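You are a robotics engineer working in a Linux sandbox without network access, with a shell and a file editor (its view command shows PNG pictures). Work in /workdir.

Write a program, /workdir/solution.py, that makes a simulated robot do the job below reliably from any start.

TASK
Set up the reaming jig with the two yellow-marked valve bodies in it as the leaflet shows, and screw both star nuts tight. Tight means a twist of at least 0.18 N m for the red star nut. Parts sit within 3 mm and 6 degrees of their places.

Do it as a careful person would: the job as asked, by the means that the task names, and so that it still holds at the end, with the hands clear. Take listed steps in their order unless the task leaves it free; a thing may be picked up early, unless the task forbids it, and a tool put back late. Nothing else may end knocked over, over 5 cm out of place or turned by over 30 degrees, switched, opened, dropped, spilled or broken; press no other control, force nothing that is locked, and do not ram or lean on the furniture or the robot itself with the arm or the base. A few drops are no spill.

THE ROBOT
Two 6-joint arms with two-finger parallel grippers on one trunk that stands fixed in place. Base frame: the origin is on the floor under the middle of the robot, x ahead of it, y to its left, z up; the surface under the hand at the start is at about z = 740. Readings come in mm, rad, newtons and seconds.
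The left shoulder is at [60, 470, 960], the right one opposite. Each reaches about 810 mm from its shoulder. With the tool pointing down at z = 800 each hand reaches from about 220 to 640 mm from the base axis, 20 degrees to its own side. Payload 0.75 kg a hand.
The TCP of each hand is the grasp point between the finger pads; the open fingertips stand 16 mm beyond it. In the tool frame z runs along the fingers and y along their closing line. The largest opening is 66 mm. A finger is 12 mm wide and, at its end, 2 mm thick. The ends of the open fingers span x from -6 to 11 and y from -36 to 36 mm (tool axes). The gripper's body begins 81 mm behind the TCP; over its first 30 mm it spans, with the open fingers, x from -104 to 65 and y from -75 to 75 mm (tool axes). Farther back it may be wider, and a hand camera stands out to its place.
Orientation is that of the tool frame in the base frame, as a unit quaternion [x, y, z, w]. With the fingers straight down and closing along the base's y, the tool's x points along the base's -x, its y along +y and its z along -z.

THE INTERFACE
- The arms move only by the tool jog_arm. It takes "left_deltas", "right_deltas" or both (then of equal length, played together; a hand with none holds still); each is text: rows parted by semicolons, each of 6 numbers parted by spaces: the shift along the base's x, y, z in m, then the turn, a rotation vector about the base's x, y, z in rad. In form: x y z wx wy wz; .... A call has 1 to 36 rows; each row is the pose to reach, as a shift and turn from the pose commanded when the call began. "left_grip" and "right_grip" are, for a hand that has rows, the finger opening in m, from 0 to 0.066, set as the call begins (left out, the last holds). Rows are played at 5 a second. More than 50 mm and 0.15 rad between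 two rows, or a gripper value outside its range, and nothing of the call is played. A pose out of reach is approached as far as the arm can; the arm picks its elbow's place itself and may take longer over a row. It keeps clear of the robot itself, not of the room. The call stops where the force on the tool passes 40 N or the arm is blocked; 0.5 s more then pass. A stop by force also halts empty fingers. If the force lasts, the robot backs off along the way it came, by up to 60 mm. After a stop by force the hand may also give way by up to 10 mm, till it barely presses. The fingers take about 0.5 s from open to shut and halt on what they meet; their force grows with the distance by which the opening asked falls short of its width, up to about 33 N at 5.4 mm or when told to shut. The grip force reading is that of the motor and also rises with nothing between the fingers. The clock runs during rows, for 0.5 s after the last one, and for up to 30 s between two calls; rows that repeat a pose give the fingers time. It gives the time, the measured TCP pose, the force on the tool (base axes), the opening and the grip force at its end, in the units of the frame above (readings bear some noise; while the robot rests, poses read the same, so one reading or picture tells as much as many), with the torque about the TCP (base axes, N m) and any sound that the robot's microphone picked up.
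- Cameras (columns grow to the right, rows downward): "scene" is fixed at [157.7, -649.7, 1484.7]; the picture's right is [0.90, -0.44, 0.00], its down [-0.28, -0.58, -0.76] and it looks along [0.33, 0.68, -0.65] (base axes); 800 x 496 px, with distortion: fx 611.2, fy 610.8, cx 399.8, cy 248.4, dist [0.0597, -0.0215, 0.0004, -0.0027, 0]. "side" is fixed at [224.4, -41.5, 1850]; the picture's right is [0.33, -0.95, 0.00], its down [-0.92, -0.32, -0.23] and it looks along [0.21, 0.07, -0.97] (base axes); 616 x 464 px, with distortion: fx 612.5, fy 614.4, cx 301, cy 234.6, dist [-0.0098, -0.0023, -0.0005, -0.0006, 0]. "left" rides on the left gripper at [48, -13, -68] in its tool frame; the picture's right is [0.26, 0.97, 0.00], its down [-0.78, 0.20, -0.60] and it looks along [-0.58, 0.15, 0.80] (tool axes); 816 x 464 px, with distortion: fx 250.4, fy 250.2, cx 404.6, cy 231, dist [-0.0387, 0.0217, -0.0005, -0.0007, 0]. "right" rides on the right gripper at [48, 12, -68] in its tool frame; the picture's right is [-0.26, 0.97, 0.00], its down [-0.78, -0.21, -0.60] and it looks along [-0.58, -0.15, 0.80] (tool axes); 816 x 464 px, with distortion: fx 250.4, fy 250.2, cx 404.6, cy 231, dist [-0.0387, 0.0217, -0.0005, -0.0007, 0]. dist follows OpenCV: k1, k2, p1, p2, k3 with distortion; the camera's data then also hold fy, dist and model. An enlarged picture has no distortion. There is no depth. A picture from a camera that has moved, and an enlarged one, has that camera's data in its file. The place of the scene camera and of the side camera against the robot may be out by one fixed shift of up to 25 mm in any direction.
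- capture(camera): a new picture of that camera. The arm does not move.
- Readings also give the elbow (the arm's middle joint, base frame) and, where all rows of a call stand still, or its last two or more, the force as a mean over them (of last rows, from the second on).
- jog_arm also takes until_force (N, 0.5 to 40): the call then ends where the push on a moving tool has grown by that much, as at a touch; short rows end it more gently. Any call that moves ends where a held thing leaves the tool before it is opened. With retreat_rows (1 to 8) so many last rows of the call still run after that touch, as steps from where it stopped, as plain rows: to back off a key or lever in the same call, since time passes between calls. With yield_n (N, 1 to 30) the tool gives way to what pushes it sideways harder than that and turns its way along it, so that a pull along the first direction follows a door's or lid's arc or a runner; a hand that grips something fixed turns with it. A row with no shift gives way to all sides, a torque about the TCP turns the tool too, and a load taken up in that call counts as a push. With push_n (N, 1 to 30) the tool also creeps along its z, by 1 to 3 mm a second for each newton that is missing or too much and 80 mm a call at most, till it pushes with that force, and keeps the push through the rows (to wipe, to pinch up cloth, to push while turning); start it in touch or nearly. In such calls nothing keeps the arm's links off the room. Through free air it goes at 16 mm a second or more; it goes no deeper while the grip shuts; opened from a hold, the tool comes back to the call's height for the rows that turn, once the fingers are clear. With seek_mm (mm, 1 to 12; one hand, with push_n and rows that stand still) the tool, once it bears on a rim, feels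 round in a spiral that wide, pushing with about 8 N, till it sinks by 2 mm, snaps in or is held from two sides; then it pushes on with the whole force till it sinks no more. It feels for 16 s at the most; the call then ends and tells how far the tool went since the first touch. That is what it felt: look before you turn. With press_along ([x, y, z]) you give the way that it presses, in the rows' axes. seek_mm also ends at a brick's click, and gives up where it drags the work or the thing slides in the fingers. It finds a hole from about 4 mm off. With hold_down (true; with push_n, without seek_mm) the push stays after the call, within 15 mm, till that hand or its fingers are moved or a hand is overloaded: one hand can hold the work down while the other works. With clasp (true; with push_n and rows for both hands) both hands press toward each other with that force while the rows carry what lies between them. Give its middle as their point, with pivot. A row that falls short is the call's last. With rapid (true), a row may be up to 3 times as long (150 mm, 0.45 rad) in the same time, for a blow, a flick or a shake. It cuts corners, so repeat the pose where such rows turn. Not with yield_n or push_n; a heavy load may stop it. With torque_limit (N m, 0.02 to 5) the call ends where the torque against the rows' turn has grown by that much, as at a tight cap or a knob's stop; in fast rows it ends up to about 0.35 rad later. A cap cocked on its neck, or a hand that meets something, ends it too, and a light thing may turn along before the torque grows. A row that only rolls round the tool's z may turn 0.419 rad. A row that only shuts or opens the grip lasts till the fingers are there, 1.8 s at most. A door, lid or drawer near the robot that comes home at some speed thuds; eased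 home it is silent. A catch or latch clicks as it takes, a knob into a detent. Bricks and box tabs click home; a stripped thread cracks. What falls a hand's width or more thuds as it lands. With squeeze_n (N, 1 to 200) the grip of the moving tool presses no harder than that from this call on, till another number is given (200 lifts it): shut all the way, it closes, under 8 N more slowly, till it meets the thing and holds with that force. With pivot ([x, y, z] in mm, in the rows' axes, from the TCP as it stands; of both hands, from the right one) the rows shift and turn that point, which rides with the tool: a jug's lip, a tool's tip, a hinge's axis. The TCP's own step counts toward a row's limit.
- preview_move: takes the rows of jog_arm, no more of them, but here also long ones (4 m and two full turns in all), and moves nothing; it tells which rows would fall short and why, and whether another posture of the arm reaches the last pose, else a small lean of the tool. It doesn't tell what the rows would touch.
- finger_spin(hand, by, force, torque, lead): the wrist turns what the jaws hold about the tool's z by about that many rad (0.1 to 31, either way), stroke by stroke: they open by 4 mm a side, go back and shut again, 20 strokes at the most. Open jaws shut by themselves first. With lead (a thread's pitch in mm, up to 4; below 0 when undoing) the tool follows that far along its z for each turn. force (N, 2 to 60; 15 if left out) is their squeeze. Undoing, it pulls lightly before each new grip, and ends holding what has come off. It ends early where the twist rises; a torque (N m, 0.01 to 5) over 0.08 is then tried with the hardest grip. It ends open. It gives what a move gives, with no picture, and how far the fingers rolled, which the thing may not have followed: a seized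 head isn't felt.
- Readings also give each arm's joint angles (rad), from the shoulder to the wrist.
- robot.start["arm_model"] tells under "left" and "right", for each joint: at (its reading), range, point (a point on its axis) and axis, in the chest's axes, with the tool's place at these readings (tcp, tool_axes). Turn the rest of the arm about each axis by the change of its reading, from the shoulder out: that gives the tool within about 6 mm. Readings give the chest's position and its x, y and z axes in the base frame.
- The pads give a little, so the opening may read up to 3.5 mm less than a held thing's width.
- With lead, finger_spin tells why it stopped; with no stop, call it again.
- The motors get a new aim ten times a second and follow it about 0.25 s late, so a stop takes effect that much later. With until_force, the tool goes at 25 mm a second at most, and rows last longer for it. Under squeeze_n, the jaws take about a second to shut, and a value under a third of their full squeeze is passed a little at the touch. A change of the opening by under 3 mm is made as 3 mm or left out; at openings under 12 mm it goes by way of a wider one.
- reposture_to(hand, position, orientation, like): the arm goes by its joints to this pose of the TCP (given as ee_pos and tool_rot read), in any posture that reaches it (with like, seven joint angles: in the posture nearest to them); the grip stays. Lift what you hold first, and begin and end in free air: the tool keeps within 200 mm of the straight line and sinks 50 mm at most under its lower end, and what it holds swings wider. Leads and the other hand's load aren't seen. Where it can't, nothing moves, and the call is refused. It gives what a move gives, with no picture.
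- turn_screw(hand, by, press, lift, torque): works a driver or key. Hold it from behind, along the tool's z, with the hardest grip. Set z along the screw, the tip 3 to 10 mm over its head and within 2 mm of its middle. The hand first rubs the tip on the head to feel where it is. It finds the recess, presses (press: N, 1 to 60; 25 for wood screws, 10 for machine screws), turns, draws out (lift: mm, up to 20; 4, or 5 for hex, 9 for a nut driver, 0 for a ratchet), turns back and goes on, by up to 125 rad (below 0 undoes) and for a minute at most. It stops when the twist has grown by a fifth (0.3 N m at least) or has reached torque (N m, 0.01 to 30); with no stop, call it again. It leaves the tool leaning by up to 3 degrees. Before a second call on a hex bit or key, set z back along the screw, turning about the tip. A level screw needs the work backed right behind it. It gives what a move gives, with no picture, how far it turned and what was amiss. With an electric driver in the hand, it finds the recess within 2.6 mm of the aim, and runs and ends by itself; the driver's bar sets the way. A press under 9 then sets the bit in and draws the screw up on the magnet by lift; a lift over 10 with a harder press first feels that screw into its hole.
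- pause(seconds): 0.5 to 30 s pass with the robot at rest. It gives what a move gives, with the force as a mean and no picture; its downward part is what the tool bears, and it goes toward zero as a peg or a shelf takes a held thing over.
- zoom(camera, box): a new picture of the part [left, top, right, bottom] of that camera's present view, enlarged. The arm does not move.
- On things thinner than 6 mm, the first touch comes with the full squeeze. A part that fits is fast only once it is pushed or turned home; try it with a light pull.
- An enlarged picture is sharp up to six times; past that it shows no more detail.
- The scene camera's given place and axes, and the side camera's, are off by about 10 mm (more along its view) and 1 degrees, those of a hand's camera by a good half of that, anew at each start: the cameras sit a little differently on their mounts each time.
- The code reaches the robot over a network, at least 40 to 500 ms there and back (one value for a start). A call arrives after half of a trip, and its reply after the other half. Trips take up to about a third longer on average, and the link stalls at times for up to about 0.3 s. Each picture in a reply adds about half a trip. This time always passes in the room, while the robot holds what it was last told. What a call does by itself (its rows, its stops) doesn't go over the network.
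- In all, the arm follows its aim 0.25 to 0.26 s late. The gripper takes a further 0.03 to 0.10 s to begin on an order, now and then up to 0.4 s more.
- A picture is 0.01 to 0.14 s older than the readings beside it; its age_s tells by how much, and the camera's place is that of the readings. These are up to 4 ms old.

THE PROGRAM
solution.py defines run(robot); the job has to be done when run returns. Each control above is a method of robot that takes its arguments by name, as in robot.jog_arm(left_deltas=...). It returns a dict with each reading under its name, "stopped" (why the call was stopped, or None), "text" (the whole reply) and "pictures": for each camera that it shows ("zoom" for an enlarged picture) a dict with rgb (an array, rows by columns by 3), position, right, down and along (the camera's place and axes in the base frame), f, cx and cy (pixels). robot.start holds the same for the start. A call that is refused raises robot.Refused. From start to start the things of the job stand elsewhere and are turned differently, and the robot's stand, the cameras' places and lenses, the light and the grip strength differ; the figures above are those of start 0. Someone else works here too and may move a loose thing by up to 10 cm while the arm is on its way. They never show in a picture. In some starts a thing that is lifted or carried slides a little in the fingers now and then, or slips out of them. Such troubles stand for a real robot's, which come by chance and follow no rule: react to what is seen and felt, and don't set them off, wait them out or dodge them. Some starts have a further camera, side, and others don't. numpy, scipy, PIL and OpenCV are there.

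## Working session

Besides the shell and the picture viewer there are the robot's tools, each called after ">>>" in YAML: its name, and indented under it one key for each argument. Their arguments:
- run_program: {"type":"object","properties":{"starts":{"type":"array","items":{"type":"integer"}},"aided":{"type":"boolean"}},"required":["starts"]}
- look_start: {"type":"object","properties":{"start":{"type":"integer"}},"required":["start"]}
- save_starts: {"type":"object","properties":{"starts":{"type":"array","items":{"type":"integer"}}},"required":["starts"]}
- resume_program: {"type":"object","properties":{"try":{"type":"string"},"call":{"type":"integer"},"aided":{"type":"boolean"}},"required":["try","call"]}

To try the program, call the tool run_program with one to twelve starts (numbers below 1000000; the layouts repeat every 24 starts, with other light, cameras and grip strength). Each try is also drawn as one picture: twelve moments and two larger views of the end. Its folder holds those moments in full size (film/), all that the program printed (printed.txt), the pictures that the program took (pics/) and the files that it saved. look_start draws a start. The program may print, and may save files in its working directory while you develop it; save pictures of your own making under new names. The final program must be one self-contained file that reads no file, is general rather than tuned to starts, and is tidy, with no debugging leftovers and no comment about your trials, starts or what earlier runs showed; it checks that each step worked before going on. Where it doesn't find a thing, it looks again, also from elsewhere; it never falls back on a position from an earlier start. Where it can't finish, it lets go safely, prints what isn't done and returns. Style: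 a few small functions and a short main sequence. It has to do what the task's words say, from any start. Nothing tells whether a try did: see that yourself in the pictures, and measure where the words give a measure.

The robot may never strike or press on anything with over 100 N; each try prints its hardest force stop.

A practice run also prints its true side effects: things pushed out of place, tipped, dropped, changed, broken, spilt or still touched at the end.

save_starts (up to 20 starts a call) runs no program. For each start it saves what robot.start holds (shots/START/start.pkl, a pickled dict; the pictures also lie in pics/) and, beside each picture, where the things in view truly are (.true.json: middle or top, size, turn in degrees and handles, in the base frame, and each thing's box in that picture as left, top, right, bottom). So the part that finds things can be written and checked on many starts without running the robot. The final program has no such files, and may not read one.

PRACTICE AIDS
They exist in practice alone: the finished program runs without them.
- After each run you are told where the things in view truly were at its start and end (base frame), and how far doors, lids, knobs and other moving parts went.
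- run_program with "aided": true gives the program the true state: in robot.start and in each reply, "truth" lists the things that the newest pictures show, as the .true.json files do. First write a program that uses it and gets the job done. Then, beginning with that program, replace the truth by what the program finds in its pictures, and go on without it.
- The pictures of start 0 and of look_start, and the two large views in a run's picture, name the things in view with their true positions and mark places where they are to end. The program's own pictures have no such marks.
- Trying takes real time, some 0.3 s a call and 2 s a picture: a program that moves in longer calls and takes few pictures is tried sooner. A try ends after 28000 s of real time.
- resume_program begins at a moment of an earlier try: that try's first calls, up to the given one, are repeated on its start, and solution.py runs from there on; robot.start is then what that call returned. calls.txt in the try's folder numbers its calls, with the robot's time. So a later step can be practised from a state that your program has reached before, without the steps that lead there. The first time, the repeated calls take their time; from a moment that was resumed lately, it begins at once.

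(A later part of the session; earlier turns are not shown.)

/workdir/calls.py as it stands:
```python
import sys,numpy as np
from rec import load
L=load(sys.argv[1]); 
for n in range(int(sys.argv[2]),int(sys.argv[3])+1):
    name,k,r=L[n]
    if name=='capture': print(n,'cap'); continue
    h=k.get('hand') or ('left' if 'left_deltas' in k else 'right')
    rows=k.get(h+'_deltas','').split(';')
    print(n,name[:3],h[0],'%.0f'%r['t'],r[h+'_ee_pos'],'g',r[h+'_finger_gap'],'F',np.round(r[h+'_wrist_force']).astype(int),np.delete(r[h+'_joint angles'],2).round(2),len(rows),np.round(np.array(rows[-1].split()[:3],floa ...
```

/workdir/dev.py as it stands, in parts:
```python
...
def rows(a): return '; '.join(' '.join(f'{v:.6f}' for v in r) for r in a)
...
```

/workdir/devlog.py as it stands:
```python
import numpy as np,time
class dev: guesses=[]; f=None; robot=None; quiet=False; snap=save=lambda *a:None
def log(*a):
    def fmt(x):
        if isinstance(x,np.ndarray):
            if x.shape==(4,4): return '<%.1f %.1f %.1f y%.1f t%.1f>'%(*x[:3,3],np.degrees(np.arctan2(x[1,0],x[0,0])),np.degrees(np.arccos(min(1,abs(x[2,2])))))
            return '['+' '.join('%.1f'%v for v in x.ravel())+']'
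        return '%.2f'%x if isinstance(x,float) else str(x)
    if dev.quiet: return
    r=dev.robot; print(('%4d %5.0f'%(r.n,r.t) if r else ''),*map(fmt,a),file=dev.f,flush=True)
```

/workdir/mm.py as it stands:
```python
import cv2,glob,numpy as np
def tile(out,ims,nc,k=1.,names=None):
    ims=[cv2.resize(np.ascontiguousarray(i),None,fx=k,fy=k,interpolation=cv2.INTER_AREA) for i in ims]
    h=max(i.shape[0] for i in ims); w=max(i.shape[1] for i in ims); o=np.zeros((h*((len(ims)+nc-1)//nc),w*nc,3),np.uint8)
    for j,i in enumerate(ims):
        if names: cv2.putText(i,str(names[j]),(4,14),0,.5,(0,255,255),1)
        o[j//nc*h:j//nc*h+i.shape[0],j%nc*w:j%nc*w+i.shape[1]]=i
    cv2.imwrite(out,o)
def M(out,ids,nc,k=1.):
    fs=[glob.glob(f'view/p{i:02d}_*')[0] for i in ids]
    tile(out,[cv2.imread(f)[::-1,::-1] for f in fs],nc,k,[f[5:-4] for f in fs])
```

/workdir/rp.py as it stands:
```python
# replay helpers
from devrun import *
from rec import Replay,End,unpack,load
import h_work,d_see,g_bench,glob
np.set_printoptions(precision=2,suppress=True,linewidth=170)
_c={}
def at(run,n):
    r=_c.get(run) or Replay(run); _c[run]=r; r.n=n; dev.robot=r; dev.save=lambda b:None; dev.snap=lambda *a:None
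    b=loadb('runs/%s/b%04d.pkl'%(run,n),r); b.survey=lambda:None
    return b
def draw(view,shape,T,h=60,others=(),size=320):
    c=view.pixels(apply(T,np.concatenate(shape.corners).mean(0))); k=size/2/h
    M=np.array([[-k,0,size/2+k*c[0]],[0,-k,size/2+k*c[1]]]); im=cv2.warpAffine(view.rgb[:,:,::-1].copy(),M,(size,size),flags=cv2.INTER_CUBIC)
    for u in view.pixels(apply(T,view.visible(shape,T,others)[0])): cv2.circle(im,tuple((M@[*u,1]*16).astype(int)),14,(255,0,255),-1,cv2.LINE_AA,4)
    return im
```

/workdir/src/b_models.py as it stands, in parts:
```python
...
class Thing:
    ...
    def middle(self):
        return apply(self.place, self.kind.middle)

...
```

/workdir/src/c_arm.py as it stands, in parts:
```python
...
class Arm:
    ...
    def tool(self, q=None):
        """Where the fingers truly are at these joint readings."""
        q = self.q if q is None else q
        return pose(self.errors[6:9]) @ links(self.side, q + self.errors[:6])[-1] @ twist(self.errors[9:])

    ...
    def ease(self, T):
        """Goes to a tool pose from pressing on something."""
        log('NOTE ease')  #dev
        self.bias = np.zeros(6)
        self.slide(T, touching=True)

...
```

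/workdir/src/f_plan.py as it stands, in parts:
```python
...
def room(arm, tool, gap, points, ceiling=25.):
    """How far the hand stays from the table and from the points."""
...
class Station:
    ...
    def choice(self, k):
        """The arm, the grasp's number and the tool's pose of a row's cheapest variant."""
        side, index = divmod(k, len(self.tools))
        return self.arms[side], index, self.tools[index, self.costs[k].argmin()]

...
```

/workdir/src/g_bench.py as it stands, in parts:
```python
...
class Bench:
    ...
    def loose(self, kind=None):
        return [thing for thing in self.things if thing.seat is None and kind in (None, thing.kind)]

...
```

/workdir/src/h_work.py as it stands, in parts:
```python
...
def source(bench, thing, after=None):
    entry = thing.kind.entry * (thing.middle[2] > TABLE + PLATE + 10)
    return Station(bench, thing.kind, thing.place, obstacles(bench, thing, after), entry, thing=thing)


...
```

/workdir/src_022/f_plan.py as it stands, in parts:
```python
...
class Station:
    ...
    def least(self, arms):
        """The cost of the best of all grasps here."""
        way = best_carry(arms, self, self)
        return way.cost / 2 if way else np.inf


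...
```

```bash
cd /workdir; cat src/c_arm.py
```

```text
from b_models import *  #dev


# ---------------------------------------------------------------- the arms

SIDES = {'left': 1, 'right': -1}
DOWN = pose(axes=np.diag([-1., 1, -1]))
UPPER_ARM, FOREARM, HAND, CROOK = math.hypot(60, 300), 300., 200., math.atan2(60, 300)
LOWEST, HIGHEST = np.array([-1.6, -1.5, .55, -2.6, .3, -2.95]), np.array([1.6, 1.15, 2.9, 2.6, 2.1, 2.95])
SAG = np.array([0, 2.8, 1.8, 9, 9, 9]) / 1000
STICK, STICK_LOADED = np.array([2.8, 4, 7, 3, 4.4, 3]) / 1000, np.array([0, 1.45, 0, 0, 0, 0]) / 1000
TRUNK, CHEST = 185., 160.
LEAST_MOVE = np.array([.8, 1, 1.5, 2, 2, 2]) / 1000


def links(side, q):
    """The frames of the six joints and of the tool."""
    steps = [((60, 470 * side, 960), (0, 0, -side * q[0])), ((0, 0, 0), (0, q[1], 0)),
             ((60, 0, 300), (0, q[2] - PI / 2, 0)), ((FOREARM, 0, 0), (-side * q[3], 0, 0)),
             ((0, 0, 0), (0, q[4], 0)), ((0, 0, 0), (-side * q[5], 0, 0)), ((HAND, 0, 0), (0, PI / 2, 0))]
    frames = [np.eye(4)]
    for place, rotation in steps:
        frames.append(frames[-1] @ pose(place, turn(*rotation)))
    return frames[1:]


def joints_for(side, T, least_elbow=.4):
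    """The elbow-up joint angles for a tool pose or an array of them; out of reach, the arm points at it."""
    x, y, z = np.moveaxis(T[..., :3, 3] - HAND * T[..., :3, 2] - (60, 470 * side, 960), -1, 0)
    stretch = (x * x + y * y + z * z - UPPER_ARM ** 2 - FOREARM ** 2) / (2 * UPPER_ARM * FOREARM)
    bend, yaw = np.arccos(np.clip(stretch, -1, math.cos(least_elbow - CROOK))), np.arctan2(y, x)
    rise = np.arctan2(z, np.hypot(x, y)) + np.arctan2(FOREARM * np.sin(bend), UPPER_ARM + FOREARM * np.cos(bend))
    M = Rotation.from_euler('ZY', np.c_[np.ravel(yaw), np.ravel(bend - rise)]).inv().as_matrix()
    M = M.reshape(*T.shape[:-2], 3, 3) @ T[..., :3, :3]
    return np.stack([-side * yaw, PI / 2 - CROOK - rise, bend + CROOK, -side * np.arctan2(M[..., 1, 2], -M[..., 2, 2]),
                     np.arccos(M[..., 0, 2].clip(-1, 1)), -side * np.arctan2(M[..., 0, 1], -M[..., 0, 0])], -1)


def joint_twists(side, frames):
    """How each joint moves the tool, as twists in the base frame."""
    axes = [-side * frames[0][:3, 2], frames[1][:3, 1], frames[2][:3, 1],
            -side * frames[3][:3, 0], frames[4][:3, 1], -side * frames[5][:3, 0]]
    return np.c_[np.cross([F[:3, 3] for F in frames[:6]], axes), axes].T


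def tool_pose(place, yaw=0., lean=0.):
    """Fingers down, leaning away from the camera's side; at yaw 0 the camera is on the robot's side."""
    return flat(*place, yaw) @ spin(0, -lean, 0) @ DOWN


class Arm:
    """One arm, steered by its joint readings against sag and friction, and calibrated by its camera."""

    def __init__(self, robot, name):
        self.robot, self.name, self.side = robot, name, SIDES[name]
        self.read(robot.start)
        self.aim, self.edge, self.bias, self.slack = None, np.zeros(6), np.zeros(6), np.zeros(6)
        self.opening, self.held, self.grasp, self.partner, self.adrift = 66., None, None, None, True
        self.mount = inv(links(self.side, self.q)[-1]) @ View(robot.start['pictures'][name]).told
        self.errors = np.zeros(15)
        self.doubt = spread(.03, .015, .015, .05, .03, .03, 15, 15, .5, .5, .3, 1.5, .004, .004, .004)
        self.parking = tool_pose((290, 480 * self.side, 1020))

    def read(self, reply):
        angles = np.delete(reply[self.name + '_joint angles'], 2)

        def misfit(q):
            frames = links(self.side, q)
            return np.r_[(q - angles) / .0003, (frames[-1][:3, 3] - reply[self.name + '_ee_pos']) / .04,
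                         (frames[2][:3, 3] - reply[self.name + '_elbow']) / .06]
        self.q = least_squares(misfit, angles, method='lm', max_nfev=21).x
        self.gap, self.reply = reply[self.name + '_finger_gap'], reply

    def tool(self, q=None):
        """Where the fingers truly are at these joint readings."""
        q = self.q if q is None else q
        return pose(self.errors[6:9]) @ links(self.side, q + self.errors[:6])[-1] @ twist(self.errors[9:])

    def solve(self, T, least_elbow=.4):
        T = pose(-self.errors[6:9]) @ T @ inv(twist(self.errors[9:]))
        return joints_for(self.side, T, least_elbow + self.errors[2]) - self.errors[:6]

    def lifted(self, q, level):
        """Joint angles that hold the tool at a height straight above where these do, or as nearly as the joints can."""
        T = self.tool(q)
        change = self.solve(raised(T, level - T[2, 3]), min(.8, q[2])) - q
        return np.clip(q + (change + PI) % (2 * PI) - PI, LOWEST - .15, HIGHEST + .1)

    def allows(self, q, spare=0.):
        return ((q > LOWEST - spare) & (q < HIGHEST + spare)).all(-1)

    def aloft(self, tool, margin=0.):
        """Whether the hand and the wrist keep off the robot's trunk, its shoulders and the table."""
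        corners = np.concatenate(palm_shape(self.side).corners)
        x, y, z = np.moveaxis(tool[..., :3, :3] @ corners.T + tool[..., :3, 3:], -2, 0)
        return ((np.hypot(x, y) > TRUNK + margin) & ((x > CHEST + margin / 2) | (z > 960)) & (z > TABLE + 4)).all(-1)

    def uncertainty(self, q, frame):
        """How the calibration errors move the hand, as twists in a frame, and the covariance of that."""
        frames = links(self.side, q + self.errors[:6])
        hand = adjoint(inv(frame) @ self.tool(q))
        J = np.c_[adjoint(inv(frame)) @ np.c_[joint_twists(self.side, frames), np.eye(6, 3)], hand]
        return J, J @ self.doubt @ J.T + hand @ spread(.6, .6, .6, .003, .003, .003) @ hand.T

    def learn(self, J, prior, shift, posterior):
        """Takes in that the hand was seen off its reckoned pose by a twist."""
        gain = self.doubt @ J.T @ inv(prior)
        self.errors = self.errors + gain @ shift
        self.doubt = self.doubt - gain @ (prior - posterior) @ gain.T

    def give(self, q):
        """How far each joint sags under its load, and half the width of its friction band."""
        frames = links(self.side, q)
        at = [F[:3, 3] for F in frames]
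        weights = [(1, (at[1] + at[2]) / 2, 7.8), (2, (at[2] + at[3]) / 2, 7.4),
                   (5, apply(frames[6], (-12, 0, -120)), 8.3), (5, at[6], self.held.kind.weight if self.held else 0)]
        twists = joint_twists(self.side, frames)
        torque = sum(-w / 1000 * (twists[2] + twists[3] * p[1] - twists[4] * p[0]) * (np.arange(6) <= last)
                     for last, p, w in weights)
        return SAG * torque, STICK + STICK_LOADED * np.abs(torque) + self.slack

    def order(self, control, **arguments):
        try:
            self.read(getattr(self.robot, control)(**arguments))
        except self.robot.Refused as refusal:
            self.aim, self.adrift = self.q - self.give(self.q)[0], True
            raise Trouble(f'the robot refused: {refusal}') from None

    def play(self, aims, opening=None, **options):
        """Sends joint aims as rows. After a stop, the pose commanded to either arm is only roughly known."""
        if opening is not None:
            self.opening = opening
            options[self.name + '_grip'] = opening / 1000
        for first in range(0, len(aims), 36):
            start, rows = links(self.side, self.aim)[-1], []
            for self.aim in aims[first:first + 36]:
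                T = links(self.side, self.aim)[-1]
                row = np.r_[(T[:3, 3] - start[:3, 3]) / 1000, untwist(T @ inv(start))[3:]]
                rows.append(' '.join(f'{value:.6f}' for value in row))
            self.order('jog_arm', **{self.name + '_deltas': '; '.join(rows)}, **options)
            if self.reply['stopped'] or 'out of reach' in self.reply['text']:
                self.aim, self.edge, self.adrift, self.partner.adrift = self.q.copy(), np.zeros(6), True, True
                raise Trouble(self.reply['stopped'] or 'the arm fell short')

    def pace(self, a, b, step):
        """Joint angles from a to b, in rows that the robot takes; shorter ones with the arm stretched out."""
        n = 1
        while True:
            path = [a + (b - a) * k / n for k in range(n + 1)]
            poses = [links(self.side, q)[-1] for q in path]
            moves = np.array([untwist(inv(A) @ B) for A, B in zip(poses, poses[1:])])
            bend = min(a[2], b[2]) - CROOK
            need = max(norm(moves[:, :3], axis=1).max() / min(step, 12 + 22 * bend ** 2), norm(moves[:, 3:], axis=1).max() / .135,
                       abs(b[2] - a[2]) / n / (.02 + .12 * bend))
            if need <= 1:
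                return path[1:]
            n = math.ceil(n * need)

    def follow(self, path, step=40., opening=None, hold=1, touching=False, **options):
        """Goes through joint readings, each joint leading by its friction and sag."""
        last, aims, moved = self.q, [self.aim], np.zeros(6, bool)
        for q in path:
            sag, stick = self.give(q)
            moves = np.abs(q - last) > LEAST_MOVE
            self.edge, moved = np.where(moves, np.sign(q - last), self.edge), moved | moves
            self.bias = self.bias * math.exp(-(norm(q - last) / .35) ** 2)
            aims += self.pace(aims[-1], np.where(moved, q - sag + self.edge * stick + self.bias, aims[0]), step)
            last = np.where(moves, q, last)
        self.play(aims[1:] + aims[-1:] * hold, opening, **options)
        if not touching:
            short = moved * np.clip(path[-1] - self.q, -.012, .012)
            self.bias = self.bias + .4 * short
            # Overshooting sets a joint hunting, so the lead shrinks more readily than it grows.
            lag = self.edge * short * (not self.adrift)
            self.slack = np.clip(self.slack + np.where(lag > 0, .07, .14) * lag, -.002, .008)

    def repose(self, q):
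        """Goes to joint angles through free air, and so comes to know the commanded pose."""
        T = links(self.side, q)[-1]
        self.order('reposture_to', hand=self.name, position=T[:3, 3].tolist(), like=np.insert(q, 2, 0).tolist(),
                   orientation=Rotation.from_matrix(T[:3, :3]).as_quat().tolist())
        self.aim, self.edge, self.bias, self.adrift = q, np.zeros(6), np.zeros(6), False

    def miss(self, T, point=(PAD_X, 0, TIP)):
        """How far a point of the hand is from where the tool pose T would have it."""
        return apply(T, point) - apply(self.tool(), point)

    def slide(self, T, step=12., **options):
        """Goes straight to a tool pose."""
        now = self.tool()
        n = int(norm(T[:3, 3] - now[:3, 3]) / 25) + 1
        move = untwist(inv(now) @ T)
        path = [self.solve(now @ twist(move * k / n)) for k in range(1, n + 1)]
        if not all(self.allows(q, .14) for q in path):
            raise Trouble('out of reach')
        self.follow(path, step, **options)

    def settle(self, T, across=.7, upright=1.5, point=(PAD_X, 0, TIP), tries=6):
        """Corrects until a point of the hand is at its place."""
        for _ in range(tries):
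            miss = self.miss(T, point)
            if norm(miss[:2]) < across and abs(miss[2]) < upright and norm(untwist(inv(T) @ self.tool())[3:]) < .012:
                return
            self.slide(T)
            log('   settle', self.miss(T, point))  #dev

    def ease(self, T):
        """Goes to a tool pose from pressing on something."""
        log('NOTE ease')  #dev
        self.bias = np.zeros(6)
        self.slide(T, touching=True)

    def empty(self):
        """Whether the fingers have closed on nothing."""
        return self.gap < self.opening + 2 or 'left the tool' in str(self.reply.get('stopped'))

    def grip(self, opening):
        self.play([self.aim] * 4, opening)

    def look(self):
        """A picture by the hand's camera, with the joint readings and the hand as it shows in it."""
        view = View(self.robot.capture(camera=self.name)['pictures'][self.name])
        view.arm, view.q, view.hand = self, self.q, finger_shape(round(self.gap, 1))
        return view
```

```bash
cd /workdir; cat > t44.py <<'E'
from rp import *
import sys
dev.quiet=True
run='037_start146'
for n in (52,180,214,242):
    b=at(run,n)
    t=[t for t in b.loose(WASHER) if t.middle[0]>580 and t.middle[1]>-200][0]
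    s=source(b,t); c0=s.costs.copy()
    print(n,t.middle,t.doubt,'ease %.1f'%s.ease(), [(u.kind.name,u.middle) for u in b.loose() if 1<norm(u.middle-t.middle)<130])
b=at(run,242);t=[t for t in b.loose(WASHER) if t.middle[0]>580 and t.middle[1]>-200][0]
s=source(b,t); c0=s.costs
N=len(s.tools); rows=[]
for k in range(2*N):
    for j in np.nonzero(c0[k]<np.inf)[0]:
        arm=b.arms[k//N]; tool=s.tools[k%N,j]
        rows.append((room(arm,tool,38,s.points),c0[k,j],k//N,np.degrees(LEANS[k%N]),j,tool[:3,2]))
rows.sort(key=lambda r:-r[0])
print(len(rows))
for r in rows[:10]: print('%.1f %.1f'%r[:2],*r[2:])
E
OMP_NUM_THREADS=1 python t44.py; grep -h "MOVE" runs/037_start146/log.txt | cut -c1-110 | head -14
```

```text
52 [619.03 -50.43 743.11] 444.7933548224538 ease inf [('guide bush', array([ 578.4 , -145.29,  749.72]))]
180 [619.25 -51.96 743.88] 190.83639701493877 ease inf [('guide bush', array([ 578.4 , -145.29,  749.72]))]
214 [619.25 -51.96 743.88] 190.83639701493877 ease inf [('guide bush', array([ 578.4 , -145.29,  749.72]))]
242 [619.25 -51.96 743.88] 190.83639701493877 ease inf [('guide bush', array([ 577.36, -145.56,  750.88]))]
139
-9.5 5.3 1 50.0 9 [ 0.29  0.71 -0.64]
-9.6 7.0 1 50.0 58 [ 0.28  0.71 -0.64]
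-11.1 6.7 1 50.0 104 [ 0.31  0.7  -0.64]
-11.8 7.9 1 55.0 57 [ 0.39  0.72 -0.57]
-12.2 4.2 1 -29.999999999999996 74 [ 0.46  0.21 -0.86]
-12.5 6.3 1 55.0 8 [ 0.41  0.71 -0.57]
-12.5 5.9 1 45.0 104 [ 0.28  0.65 -0.71]
-13.0 7.8 1 55.0 104 [ 0.33  0.75 -0.57]
-13.7 6.7 1 50.0 57 [ 0.37  0.67 -0.64]
-13.8 5.1 1 -29.999999999999996 75 [ 0.43  0.27 -0.86]
  32    52 MOVE valve body <642.6 31.7 738.7 y159.3 t0.0> relay <348.0 272.0 739.2 y-135.0 t0.0> left 27 7.08 
  52   116 MOVE vee block <423.3 188.2 739.7 y-4.6 t0.1> [77.0 10.0] <531.9 -18.6 753.0 y-1.0 t0.0> left 30 7.
  73   152 MOVE vee block <339.9 201.0 739.7 y51.4 t0.0> [-77.0 10.0] <534.6 135.4 753.0 y-1.0 t0.0> left 14 6
  93   184 MOVE vee block <378.2 397.4 737.8 y11.3 t0.1> [50.0 -17.0] <505.4 8.8 753.0 y-91.0 t0.0> left 30 2.
 111   216 MOVE vee block <639.5 239.9 738.8 y99.2 t0.3> [23.0 10.0] <532.9 35.4 753.0 y-1.0 t0.0> left 30 3.6
 131   251 MOVE vee block <426.0 317.8 738.7 y34.8 t0.4> [-23.0 10.0] <533.6 81.4 753.0 y-1.0 t0.0> left 14 1.
 153   287 MOVE vee block <642.9 171.7 739.2 y50.5 t0.5> [-50.0 -17.0] <507.1 108.8 753.0 y-91.0 t0.0> left 30
 180   328 MOVE guide pillar <551.7 370.0 759.6 y81.4 t1.1> relay <340.0 -90.0 754.0 y0.0 t0.0> left 12 3.74 <
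 198   367 MOVE guide pillar <341.1 -91.0 754.2 y60.4 t0.1> [132.0 10.0] <531.0 -73.6 760.0 y-91.0 t0.0> right
 218   408 MOVE guide pillar <358.0 -82.4 754.1 y-0.0 t0.3> [132.0 10.0] <531.0 -73.6 760.0 y-91.0 t0.0> right
 242   444 MOVE guide pillar <545.6 320.8 759.2 y81.4 t0.5> [-132.0 10.0] <535.5 190.4 760.0 y-91.0 t0.0> left
 265   486 MOVE valve body <348.1 272.2 740.8 y-135.0 t0.1> [50.0 10.0] <532.4 8.4 773.0 y-91.0 t0.0> left 27 
 288   527 MOVE valve body <482.3 -275.4 740.4 y10.5 t0.2> relay <348.0 -82.0 739.2 y-45.0 t0.0> right 27 3.73
 314   579 MOVE valve body <430.2 -191.5 739.3 y-18.9 t0.2> relay <348.0 -82.0 739.2 y-45.0 t0.0> right 27 3.6
```

```bash
cd /workdir; awk '$1>=296 && $1<=376' runs/037_start165/log.txt | grep -v "cal \|settle" | cut -c1-200 | head -40; python calls.py 037_start165 352 362 | cut -c1-220; grep -h "MOVE" runs/037_start165/log.txt | cut -c1-110 | head -12 | cut -c1-100
```

```text
 296   595   lower [1.0 -0.5 -29.3] [0.2 -1.5 -21.0] [0.2 0.0 -15.6] [-0.4 0.5 -13.0] [-0.2 -0.2 -9.0] [0.2 -0.1 -7.3] [-0.4 0.0 -1.6] [-0.7 0.2 0.3]
 299   600   seat 0.90 [-0.1 -0.7 -0.5] 0.32
 299   600 MOVE valve body <357.0 -452.5 738.9 y-2.6 t0.2> [-50.0 10.0] <523.2 7.6 773.0 y-89.8 t0.0> right 27 1.58 <359.2 -461.7 791.1 y102.3 t30.1> <514.0 5.1 825.2 y15.2 t30.0>
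 304   617   fits 0.91 0.90
 304   617   locate <357.0 -452.5 738.9 y-2.6 t0.2> <357.5 -452.9 741.6 y-3.1 t0.6> 0.91
 307   623   gripped 26.90 27 [0.9 -0.3 0.1]
 309   628 TROUBLE stopped in row 7 (right hand): the held thing left the tool; the commanded pose is now the measured one
 309   628 NOTE lost <400.4 -437.5 787.6 y26.3 t12.6>
 323   651 NOTE examined 3 0.83 <389.3 -429.5 740.1 y20.2 t0.4> [0.0 -0.0 1.0] ([388.0, -449.0, 765.0], 20.0)
 323   651 MOVE valve body <389.3 -429.5 740.1 y20.2 t0.4> [-50.0 10.0] <523.2 7.6 773.0 y-89.8 t0.0> right 27 1.57 <394.4 -437.3 792.3 y125.3 t29.9> <514.0 5.1 825.2 y15.2 t30.0>
 326   675   fits 0.91 0.90
 326   675   locate <389.3 -429.5 740.1 y20.2 t0.4> <388.8 -429.8 741.4 y20.3 t0.5> 0.91
 331   683   gripped 26.90 27 [0.1 -0.5 0.2]
 336   697   in hand 0.97 [0.6 0.2 -0.9] [0.3 0.3 0.1] 26.90
 346   711   lower [1.0 0.4 -21.4] [1.4 -0.1 -12.6] [-0.2 -1.0 -12.6] [0.4 -0.1 -10.4] [1.1 1.4 -3.1] [0.7 0.5 -0.6] [-0.7 -0.3 -0.9] [-1.6 -1.4 -0.6] [-1.4 -1.6 -0.6] [-1.5 -1.2 -0.5] [-1.3 -1.2 -0.5
 349   715   seat 0.94 [-0.7 0.6 1.0] 0.24
 349   715 MOVE valve body <629.5 -73.7 740.9 y83.4 t0.2> relay <448.0 -278.0 739.2 y-135.0 t0.0> right 27 5.69 <618.9 -75.2 792.1 y8.4 t37.2> <457.1 -283.2 790.4 y150.0 t37.0>
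 353   722   fits 0.86 0.86
 353   722   locate <629.5 -73.7 740.9 y83.4 t0.2> <630.0 -72.8 740.6 y83.8 t0.2> 0.86
 357   729 NOTE ease
 359   732   gripped 26.90 27 [-0.7 -0.5 -0.3]
 361   737 TROUBLE stopped in row 11 (right hand): the held thing left the tool; the commanded pose is now the measured one
 361   737 NOTE lost <600.7 -138.1 823.4 y32.4 t25.4>
 375   763 NOTE examined 3 0.78 <620.8 -107.5 753.8 y92.8 t86.4> [-0.1 -1.0 0.1] ([592.0, -115.0, 767.0], 93.0)
 375   763 MOVE star nut <592.6 -200.1 737.9 y0.0 t0.1> relay <400.0 0.0 740.0 y0.0 t0.0> right 35 4.54 <594.1 -199.7 763.4 y-165.0 t8.0> <400.9 1.2 765.5 y-127.5 t8.0>
352 jog r 722 [606.4, -80.0, 828.7] g 56.9 F [0 0 1] [ 0.72  0.97  0.92 -0.55  0.75 -2.31] 3 [ -2.3   3.5 -10.9] 
353 cap
354 jog r 725 [616.3, -78.1, 809.7] g 40.8 F [-6 -5  1] [ 0.72  1.04  0.85 -0.53  0.74 -2.34] 3 [ 13.4   1.3 -13.6] 
355 jog r 726 [615.4, -78.1, 793.8] g 40.8 F [1 1 2] [ 0.71  1.06  0.86 -0.55  0.71 -2.32] 3 [ -4.3   0.7 -21.1] 
356 jog r 727 [615.5, -80.3, 788.7] g 40.8 F [-5 -5  2] [ 0.72  1.07  0.86 -0.56  0.72 -2.31] 2 [1.5 0.2 1.8] 
357 jog r 729 [617.5, -77.2, 795.9] g 40.8 F [-1 -1 -1] [ 0.72  1.07  0.83 -0.55  0.73 -2.33] 3 [ 3.2  3.9 22.5] 
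358 jog r 730 [616.4, -77.8, 796.2] g 40.8 F [ 9  7 -3] [ 0.72  1.07  0.84 -0.55  0.73 -2.33] 2 [-1.6 -1.2  2.4] 
359 jog r 732 [616.2, -78.0, 796.3] g 26.9 F [9 7 0] [ 0.72  1.06  0.85 -0.55  0.73 -2.33] 4 [0. 0. 0.] 
360 jog r 733 [613.8, -79.5, 810.4] g 26.9 F [ 2  2 -6] [ 0.72  1.04  0.85 -0.52  0.77 -2.36] 4 [-0.3 -1.  25.1] 
361 jog r 737 [596.8, -160.5, 872.7] g 19.7 F [ 0  1 -3] [ 0.6   0.87  0.87 -0.28  1.13 -1.71] 36 [-158.2 -214.6  -14.8] stopped in row 11 (right hand): the held thing left the tool; the comm
362 jog r 738 [598.9, -158.7, 893.3] g 19.7 F [ 1  1 -3] [ 0.6   0.84  0.85 -0.28  1.15 -1.71] 3 [ 4.5  2.7 35.8] 
  32    55 MOVE vee block <390.3 92.3 739.5 y95.0 t0.0> [77.0 10.0] <523.5 -119.4 753.0 y0.2 t0.0> r
  64   135 MOVE vee block <329.2 165.9 737.9 y104.0 t0.2> [-77.0 10.0] <523.1 34.6 753.0 y0.2 t0.0> 
 100   206 MOVE vee block <417.9 41.8 738.0 y149.1 t0.1> [23.0 10.0] <523.4 -65.4 753.0 y0.2 t0.0> r
 124   256 MOVE vee block <432.8 121.9 738.5 y50.7 t0.5> [-23.0 10.0] <523.2 -19.4 753.0 y0.2 t0.0> 
 148   294 MOVE vee block <475.2 188.7 737.6 y160.9 t0.4> relay <400.0 -20.0 740.0 y135.0 t0.0> left
 168   338 MOVE vee block <400.1 -19.8 739.2 y134.9 t0.2> [50.0 -17.0] <496.4 -92.5 753.0 y-89.8 t0.
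 192   385 MOVE vee block <540.9 186.6 737.5 y53.4 t0.3> [-50.0 -17.0] <496.2 7.5 753.0 y-89.8 t0.0>
 216   434 MOVE guide pillar <589.9 299.7 758.9 y78.5 t0.2> relay <350.0 140.0 754.0 y0.0 t0.0> left
 231   465 MOVE guide pillar <586.8 299.0 760.0 y79.3 t1.2> relay <350.0 140.0 754.0 y0.0 t0.0> left
 245   494 MOVE guide pillar <347.3 141.4 753.9 y44.8 t0.6> [132.0 10.0] <523.7 -174.4 760.0 y-89.8 
 275   554 MOVE guide pillar <579.4 250.4 760.5 y78.5 t1.1> [-132.0 10.0] <522.9 89.6 760.0 y-89.8 t
 299   600 MOVE valve body <357.0 -452.5 738.9 y-2.6 t0.2> [-50.0 10.0] <523.2 7.6 773.0 y-89.8 t0.0
```

```bash
cd /workdir; ls runs/037_start165 | grep "pkl\|jpg" | tail -22 | tr '\n' ' '; cat tl.py | head -20; cat > t44.py <<'E'
from rp import *
import sys
dev.quiet=True
run='037_start165'
b=at(run,394)
t=[t for t in b.loose(VALVE)][0]
print(t.place)
print('ease',source(b,t).ease())
for kind in (VALVE,PILLAR,VEE):
    b.things=[u for u in b.things if not(u.kind is kind and u.seat is not None)]
    s=source(b,t); e=s.ease(); print('without',kind.name,e, s.choice(s.least.argmin())[2][:3,2], np.isfinite(s.least).sum())
print([(t.kind.name,t.middle) for t in b.loose()])
E
OMP_NUM_THREADS=1 python t44.py
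```

```text
s0336_above.jpg s0349_seat.jpg s0353_locate.jpg s0366_search.jpg s0369_examine.jpg s0372_examine.jpg s0375_examine.jpg s0375_found.jpg s0379_locate.jpg s0389_above.jpg s0399_seat.jpg s0404_seat.jpg s0409_seat.jpg s0414_seat.jpg s0419_seat.jpg s0424_seat.jpg s0429_seat.jpg s0434_seat.jpg s0439_seat.jpg s0443_seat.jpg s0448_seat.jpg s0453_seat.jpg import sys,glob,cv2
from mm import tile
# tl.py run nc scale crop(0/1) ids...
run,nc,k,crop=sys.argv[1],int(sys.argv[2]),float(sys.argv[3]),int(sys.argv[4])
fs=[f for i in sys.argv[5:] for f in sorted(glob.glob('/workdir/runs/%s/s%04d_*.jpg'%(run,int(i))))]
ims=[cv2.imread(f) for f in fs]
if crop: ims=[i[150:464,200:620] for i in ims]
tile('/workdir/view/a.png',ims,nc,k,[f.split('/')[-1][1:-4] for f in fs])
[[  -0.05   -0.06   -1.    620.79]
 [   1.     -0.06   -0.05 -107.46]
 [  -0.06   -1.      0.06  753.82]
 [   0.      0.      0.      1.  ]]
ease 6.761978131217271
without valve body 6.761978131217271 [ 0.1   0.21 -0.97] 26
without guide pillar 6.761978131217271 [ 0.1   0.21 -0.97] 26
without vee block 6.761978131217271 [ 0.1   0.21 -0.97] 26
[('rack', array([582.41, 273.94, 751.13])), ('star nut', array([ 521.74, -260.82,  748.97])), ('guide bush', array([ 548.68, -326.3 ,  751.  ])), ('washer', array([ 494.4 , -367.88,  743.34])), ('guide bush', array([ 414.47, -189.97,  750.53])), ('bridge plate', array([332.25, -87.76, 742.81])), ('washer', array([ 369.59, -310.56,  742.85])), ('valve body', array([ 595.64, -107.98,  766.63])), ('star nut', array([400.8 ,   0.12, 748.14]))]
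```

```bash
cd /workdir; python - <<'E'
import glob,cv2
from mm import tile
fs=[]
for run,ids in (('157',(329,332,335)),('156',(537,540,543)),('158',(536,543,557))):
    for i in ids:
        c=sorted(glob.glob('runs/037_start%s/s*.jpg'%run),key=lambda f:abs(int(f.split('/')[-1][1:5])-i)); fs.append(c[0])
ims=[cv2.imread(f)[60:400,170:650] for f in fs]
tile('view/a.png',ims,3,1.0,[f.split('/')[1][-3:]+f.split('/')[-1][1:-4] for f in fs])
E
```

```text
(no output)
```

View /workdir/view/a.png

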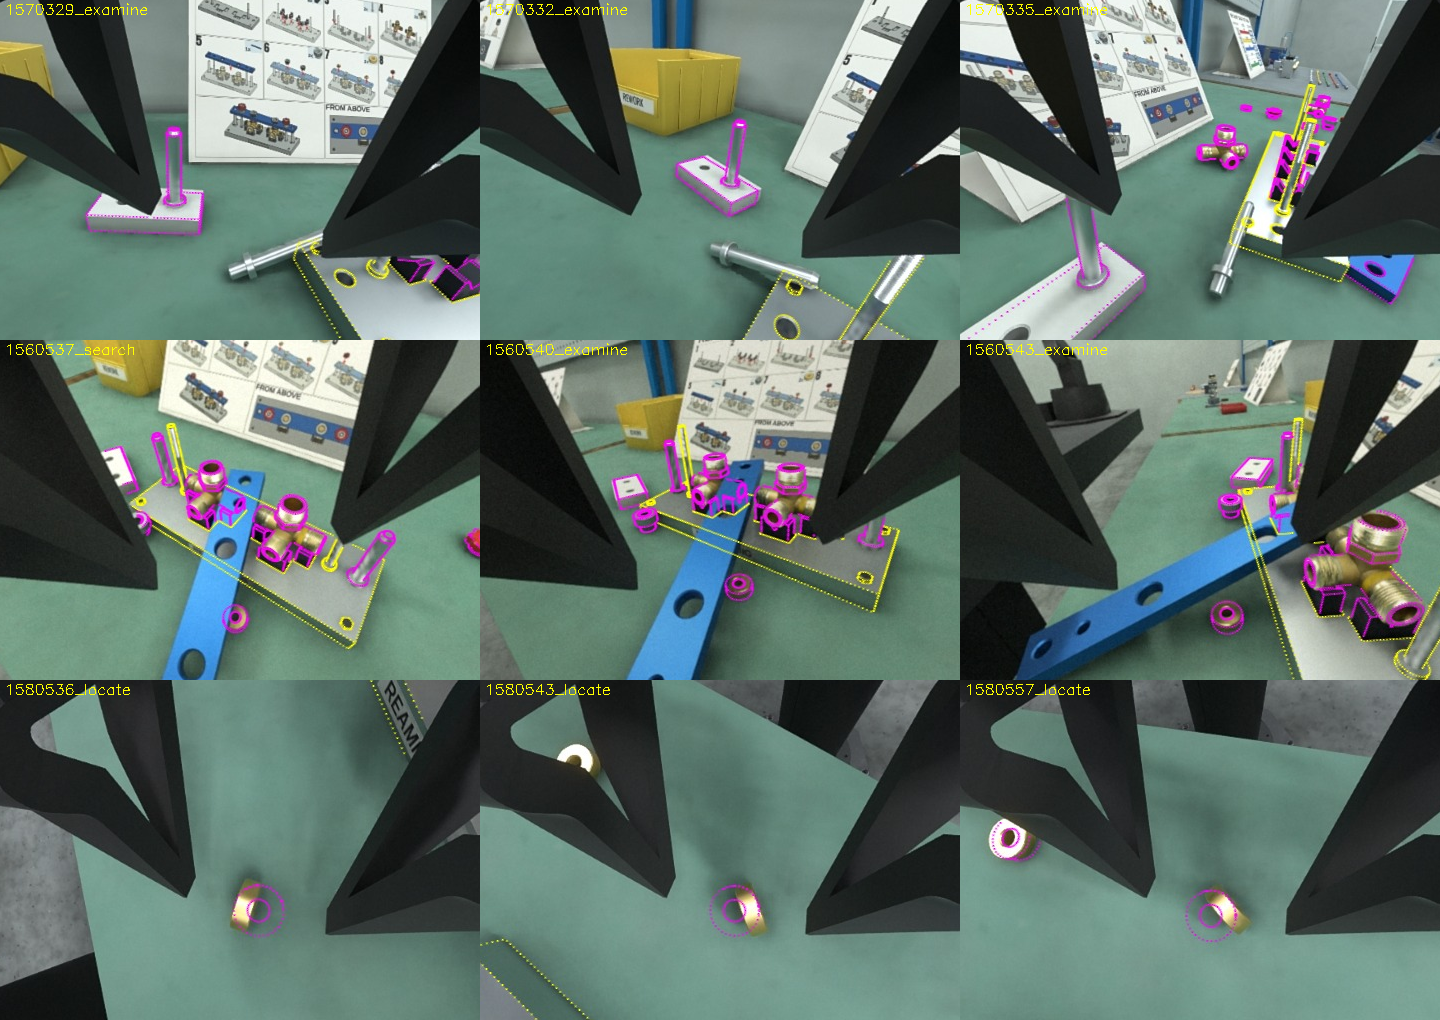

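```bash
cd /workdir; cp -r src src_037; cat t28.py; cat ed.py; sed -n 1,110p src/a_geo.py | grep -n "^def \|^class \|^import\|^from" | tr '\n' ';'; grep -n "def " src/a_geo.py | tail -22 | cut -c1-150
```

```text
# finder on recorded examines: t28.py run:bcall:cap,cap,cap:kind ...
from rp import *
from mm import tile
ims=[];names=[]; dev.quiet=True
for a in sys.argv[1:]:
    run,bn,caps,kn=a.split(':'); b=at(run,int(bn)); r=dev.robot; kind=globals()[kn]; sights=[]; spots=[]
    for n in map(int,caps.split(',')):
        name,k,rep=r.log[n]; arm=[x for x in b.arms if x.name==k['camera']][0]; arm.held=None
        arm.read(r.log[n-1][2]); r.n=n-1; view=arm.look(); b.align(view)
        b.things=[t for t in b.things if t.kind is not kind or t.seat is not None or norm(view.pixels(apply(inv(camera(view)),t.middle))-(406,174))>70]
        ss=list(b.strangers(view,kind)); print([(p.round(),np.count_nonzero(s.blob)) for p,s in ss]); spots+=[p for p,s in ss]; ss=[s for p,s in ss]
        sights+=sorted(ss,key=lambda s:norm(centre_of(s.blob)-(406,200)))[:1]
    dev.guesses.clear(); t0=time.time() if 0 else 0
    sc,P=pose_from(kind,sights,b.floor(spots[0]))
    for g in sorted(dev.guesses,key=lambda g:-g[0])[:5]: print('%.2f'%g[0],g[1],apply(g[2],kind.middle),g[2][:3,2],g[3])
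    print()
    for s in sights: ims.append(draw(s.view,kind.shape,inv(s.eye)@P,40,s.others,240)); names.append('%.2f'%sc)
tile('view/a.png',ims,6,1.,names)
def sub(f,a,b):
    f='/workdir/src/'+f; s=open(f).read(); assert s.count(a)==1,(f,a,s.count(a)); open(f,'w').write(s.replace(a,b))
2:import math;3:from collections import namedtuple;4:from contextlib import suppress;5:from functools import cached_property, lru_cache;6:from itertools import product;8:import cv2;9:import numpy as np;10:from numpy.linalg import inv, norm;11:from scipy.optimize import least_squares;12:from scipy.spatial import ConvexHull;13:from scipy.spatial.transform import Rotation;15:from devlog import log, dev  #dev;19:class Trouble(Exception):;23:class Barred(Trouble):;29:def turn(x, y, z):;34:def pose(place=(0, 0, 0), axes=None):;42:def flat(x, y, z=0., yaw=0.):;46:def spin(x, y, z):;50:def raised(T, height):;54:def twist(d):;58:def untwist(T):;62:def adjoint(T):;68:def apply(T, points):;72:def unit(v):;76:def spread(*sigmas):;80:def tilt(A, B):;87:def ring(r, z, n=20, at=(0, 0)):;92:def rectangle(w, d, z, at=(0, 0)):;96:class Shape:;87:def ring(r, z, n=20, at=(0, 0)):
92:def rectangle(w, d, z, at=(0, 0)):
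99:    def __init__(self):
103:    def line(self, a, b, step=1.5):
110:    def loop(self, corners, step=1.5):
115:    def circle(self, r, z, T=np.eye(4)):
118:    def solid(self, *corners):
124:    def prism(self, base, rise, step=1.5, solid=True):
131:    def barrel(self, r, z0, z1, T=np.eye(4), rims=(0, 1), r1=None):
138:    def add(self, other, T):
145:    def edges(self, eye):
159:    def hides(self, eye, points, margin):
168:    def distance(self, points, least=25.):
178:    def skin(self):
195:    def __init__(self, picture):
205:    def pixels(self, points):
214:    def ray(self, pixel):
219:    def inside(self, uv, margin=2):
222:    def outline(self, shape, T, grow=0):
236:    def visible(self, shape, T, others):
248:    def scan(self, T, points, ways, reach, image):
267:    def fit(self, shape, T, prior, reaches, others=(), image=None, start=None, faint=4.):
```

```bash
cd /workdir; sed -n 56,86p src/a_geo.py; sed -n 190,286p src/a_geo.py
```

```text
def untwist(T):
    return np.r_[T[:3, 3], Rotation.from_matrix(T[:3, :3]).as_rotvec()]


def adjoint(T):
    """Carries a small twist from the frame T into the frame that T is given in."""
    R = T[:3, :3]
    return np.block([[R, np.cross(T[:3, 3], R.T).T], [np.zeros((3, 3)), R]])


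def apply(T, points):
    return np.asarray(points, float) @ T[:3, :3].T + T[:3, 3]


def unit(v):
    return v / np.maximum(norm(v, axis=-1, keepdims=True), 1e-9)


def spread(*sigmas):
    return np.diag(np.array(sigmas, float) ** 2)


def tilt(A, B):
    """The angle between the z axes of two poses."""
    return math.acos(min(1., max(-1., A[:3, 2] @ B[:3, 2])))


# ---------------------------------------------------------------- shapes

# ---------------------------------------------------------------- pictures

class View:
    """A picture with its lens. Points and poses are in the camera's frame."""

    def __init__(self, picture):
        self.rgb = picture['rgb']
        self.size = np.array(self.rgb.shape[1::-1])
        self.focal = np.array([picture['f'], picture.get('fy', picture['f'])])
        self.centre = np.array([picture['cx'], picture['cy']])
        self.dist = np.array(picture.get('dist', np.zeros(5)), float)
        axes = Rotation.from_matrix(np.c_[picture['right'], picture['down'], picture['along']])
        self.told = pose(picture['position'], axes.as_matrix())
        self.tones = cv2.GaussianBlur(np.sqrt(self.rgb.astype(np.float32) + 8) * 16, (0, 0), .6)

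    def pixels(self, points):
        z = np.maximum(points[..., 2], 1.)
        x, y = points[..., 0] / z, points[..., 1] / z
        k1, k2, p1, p2, _ = self.dist
        r = np.minimum(x * x + y * y, 5.)
        g = 1 + k1 * r + k2 * r * r
        bent = [x * g + 2 * p1 * x * y + p2 * (r + 2 * x * x), y * g + p1 * (r + 2 * y * y) + 2 * p2 * x * y]
        return np.stack(bent, -1) * self.focal + self.centre

    def ray(self, pixel):
        lens = np.r_[np.c_[np.diag(self.focal), self.centre], [[0, 0, 1]]]
        xy = cv2.undistortPointsIter(np.array([[pixel]], float), lens, self.dist, None, None, (3, 40, 1e-7))
        return np.r_[xy[0, 0], 1.]

    def inside(self, uv, margin=2):
        return ((uv > margin) & (uv < self.size - 1 - margin)).all(-1)

    def outline(self, shape, T, grow=0):
        """The pixels that a shape covers."""
        mask = np.zeros(self.rgb.shape[:2], np.uint8)
        for corners in shape.corners:
            points = apply(T, corners)
            ahead, behind = points[points[:, 2] > 8][:, None], points[points[:, 2] <= 8]
            if len(ahead) and len(behind):
                cuts = ahead + (behind - ahead) * ((8 - ahead[..., 2:]) / (behind[:, 2:] - ahead[..., 2:]))
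                points = np.r_[ahead[:, 0], cuts.reshape(-1, 3)]
            if len(ahead):
                hull = cv2.convexHull((self.pixels(points).clip(-4000, 4000) * 8).astype(np.int32))
                cv2.fillConvexPoly(mask, hull, 1, shift=3)
        return (cv2.dilate(mask, np.ones((2 * grow + 1,) * 2, np.uint8)) if grow else mask) > 0

    def visible(self, shape, T, others):
        """The edge points of a shape that neither it nor the others hide."""
        eye = inv(T)[:3, 3]
        points, ways = shape.edges(eye)
        seen = apply(T, points)
        ok = (seen[:, 2] > 10) & self.inside(self.pixels(seen))
        ok[ok] = ~shape.hides(eye, points[ok], -.25)
        for other, place in others:
            back = inv(place)
            ok[ok] = ~other.hides(back[:3, 3], apply(back, seen[ok]), .8)
        return points[ok], ways[ok]

    def scan(self, T, points, ways, reach, image):
        """Steps in the image across each edge point: their offsets and strengths, and how a twist moves the point."""
        seen = apply(T, points)
        uv = self.pixels(seen)
        along = self.pixels(apply(T, points + .2 * ways)) - uv
        weight = np.minimum(norm(along, axis=1) * 4, 1)
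        along = unit(along)
        across = np.c_[-along[:, 1], along[:, 0]]
        slide = np.stack([((self.pixels(seen + .1 * T[:3, k]) - uv) * across).sum(1) * 10 for k in range(3)], 1)
        steps = np.arange(-reach - 1, reach + 1.01, .5)
        grid = uv[:, None] + steps[:, None] * across[:, None]
        profile = sum(cv2.remap(image, (grid + k * along[:, None]).astype(np.float32), None, cv2.INTER_LINEAR,
                                borderMode=cv2.BORDER_REPLICATE) for k in (-1, 0, 1)) / 3
        slope = np.sqrt((np.atleast_3d(profile[:, 2:] - profile[:, :-2]) ** 2).mean(2))
        a, b, c = slope[:, :-2], slope[:, 1:-1], slope[:, 2:]
        peak = (b > a) & (b >= c)
        offset = steps[2:-2] + .25 * (a - c) / np.minimum(a - 2 * b + c, -1e-6) * peak
        return np.c_[slide, np.cross(points, slide)], offset, b * peak, weight

    def fit(self, shape, T, prior, reaches, others=(), image=None, start=None, faint=4.):
        """Draws a shape's edges onto the picture's. Gives the pose, the share of edges found and the covariance."""
        guess, trust = T, inv(prior)
        T = T if start is None else start
        for reach in reaches:
            points, ways = self.visible(shape, T, others)
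            if len(points) < 10:
                return T, 0., prior
            J, offset, step, weight = self.scan(T, points, ways, reach, self.tones if image is None else image)
            merit = step ** 2 / (step ** 2 + (2.5 * faint) ** 2) * (step > .6 * faint)
            merit *= np.sqrt(step / np.maximum(step.max(1, keepdims=True), 1e-6))
            moved, d = untwist(inv(guess) @ T), np.zeros(6)
            for width in np.repeat(np.geomspace(max(reach / 2, .7), max(reach / 6, .6), 5), 2):
                match = merit * np.exp(-.5 * ((offset - (J @ d)[:, None]) / width) ** 2)
                total = match.sum(1) + 1e-9
                weighted = J.T * (weight * total / (total + .15) / (2 * width) ** 2)
                H = weighted @ J + trust
                d = np.linalg.solve(H, weighted @ ((match * offset).sum(1) / total) - trust @ moved)
            T = T @ twist(d)
        return T, float(weight @ (total > .15) / weight.sum()), inv(H)
```

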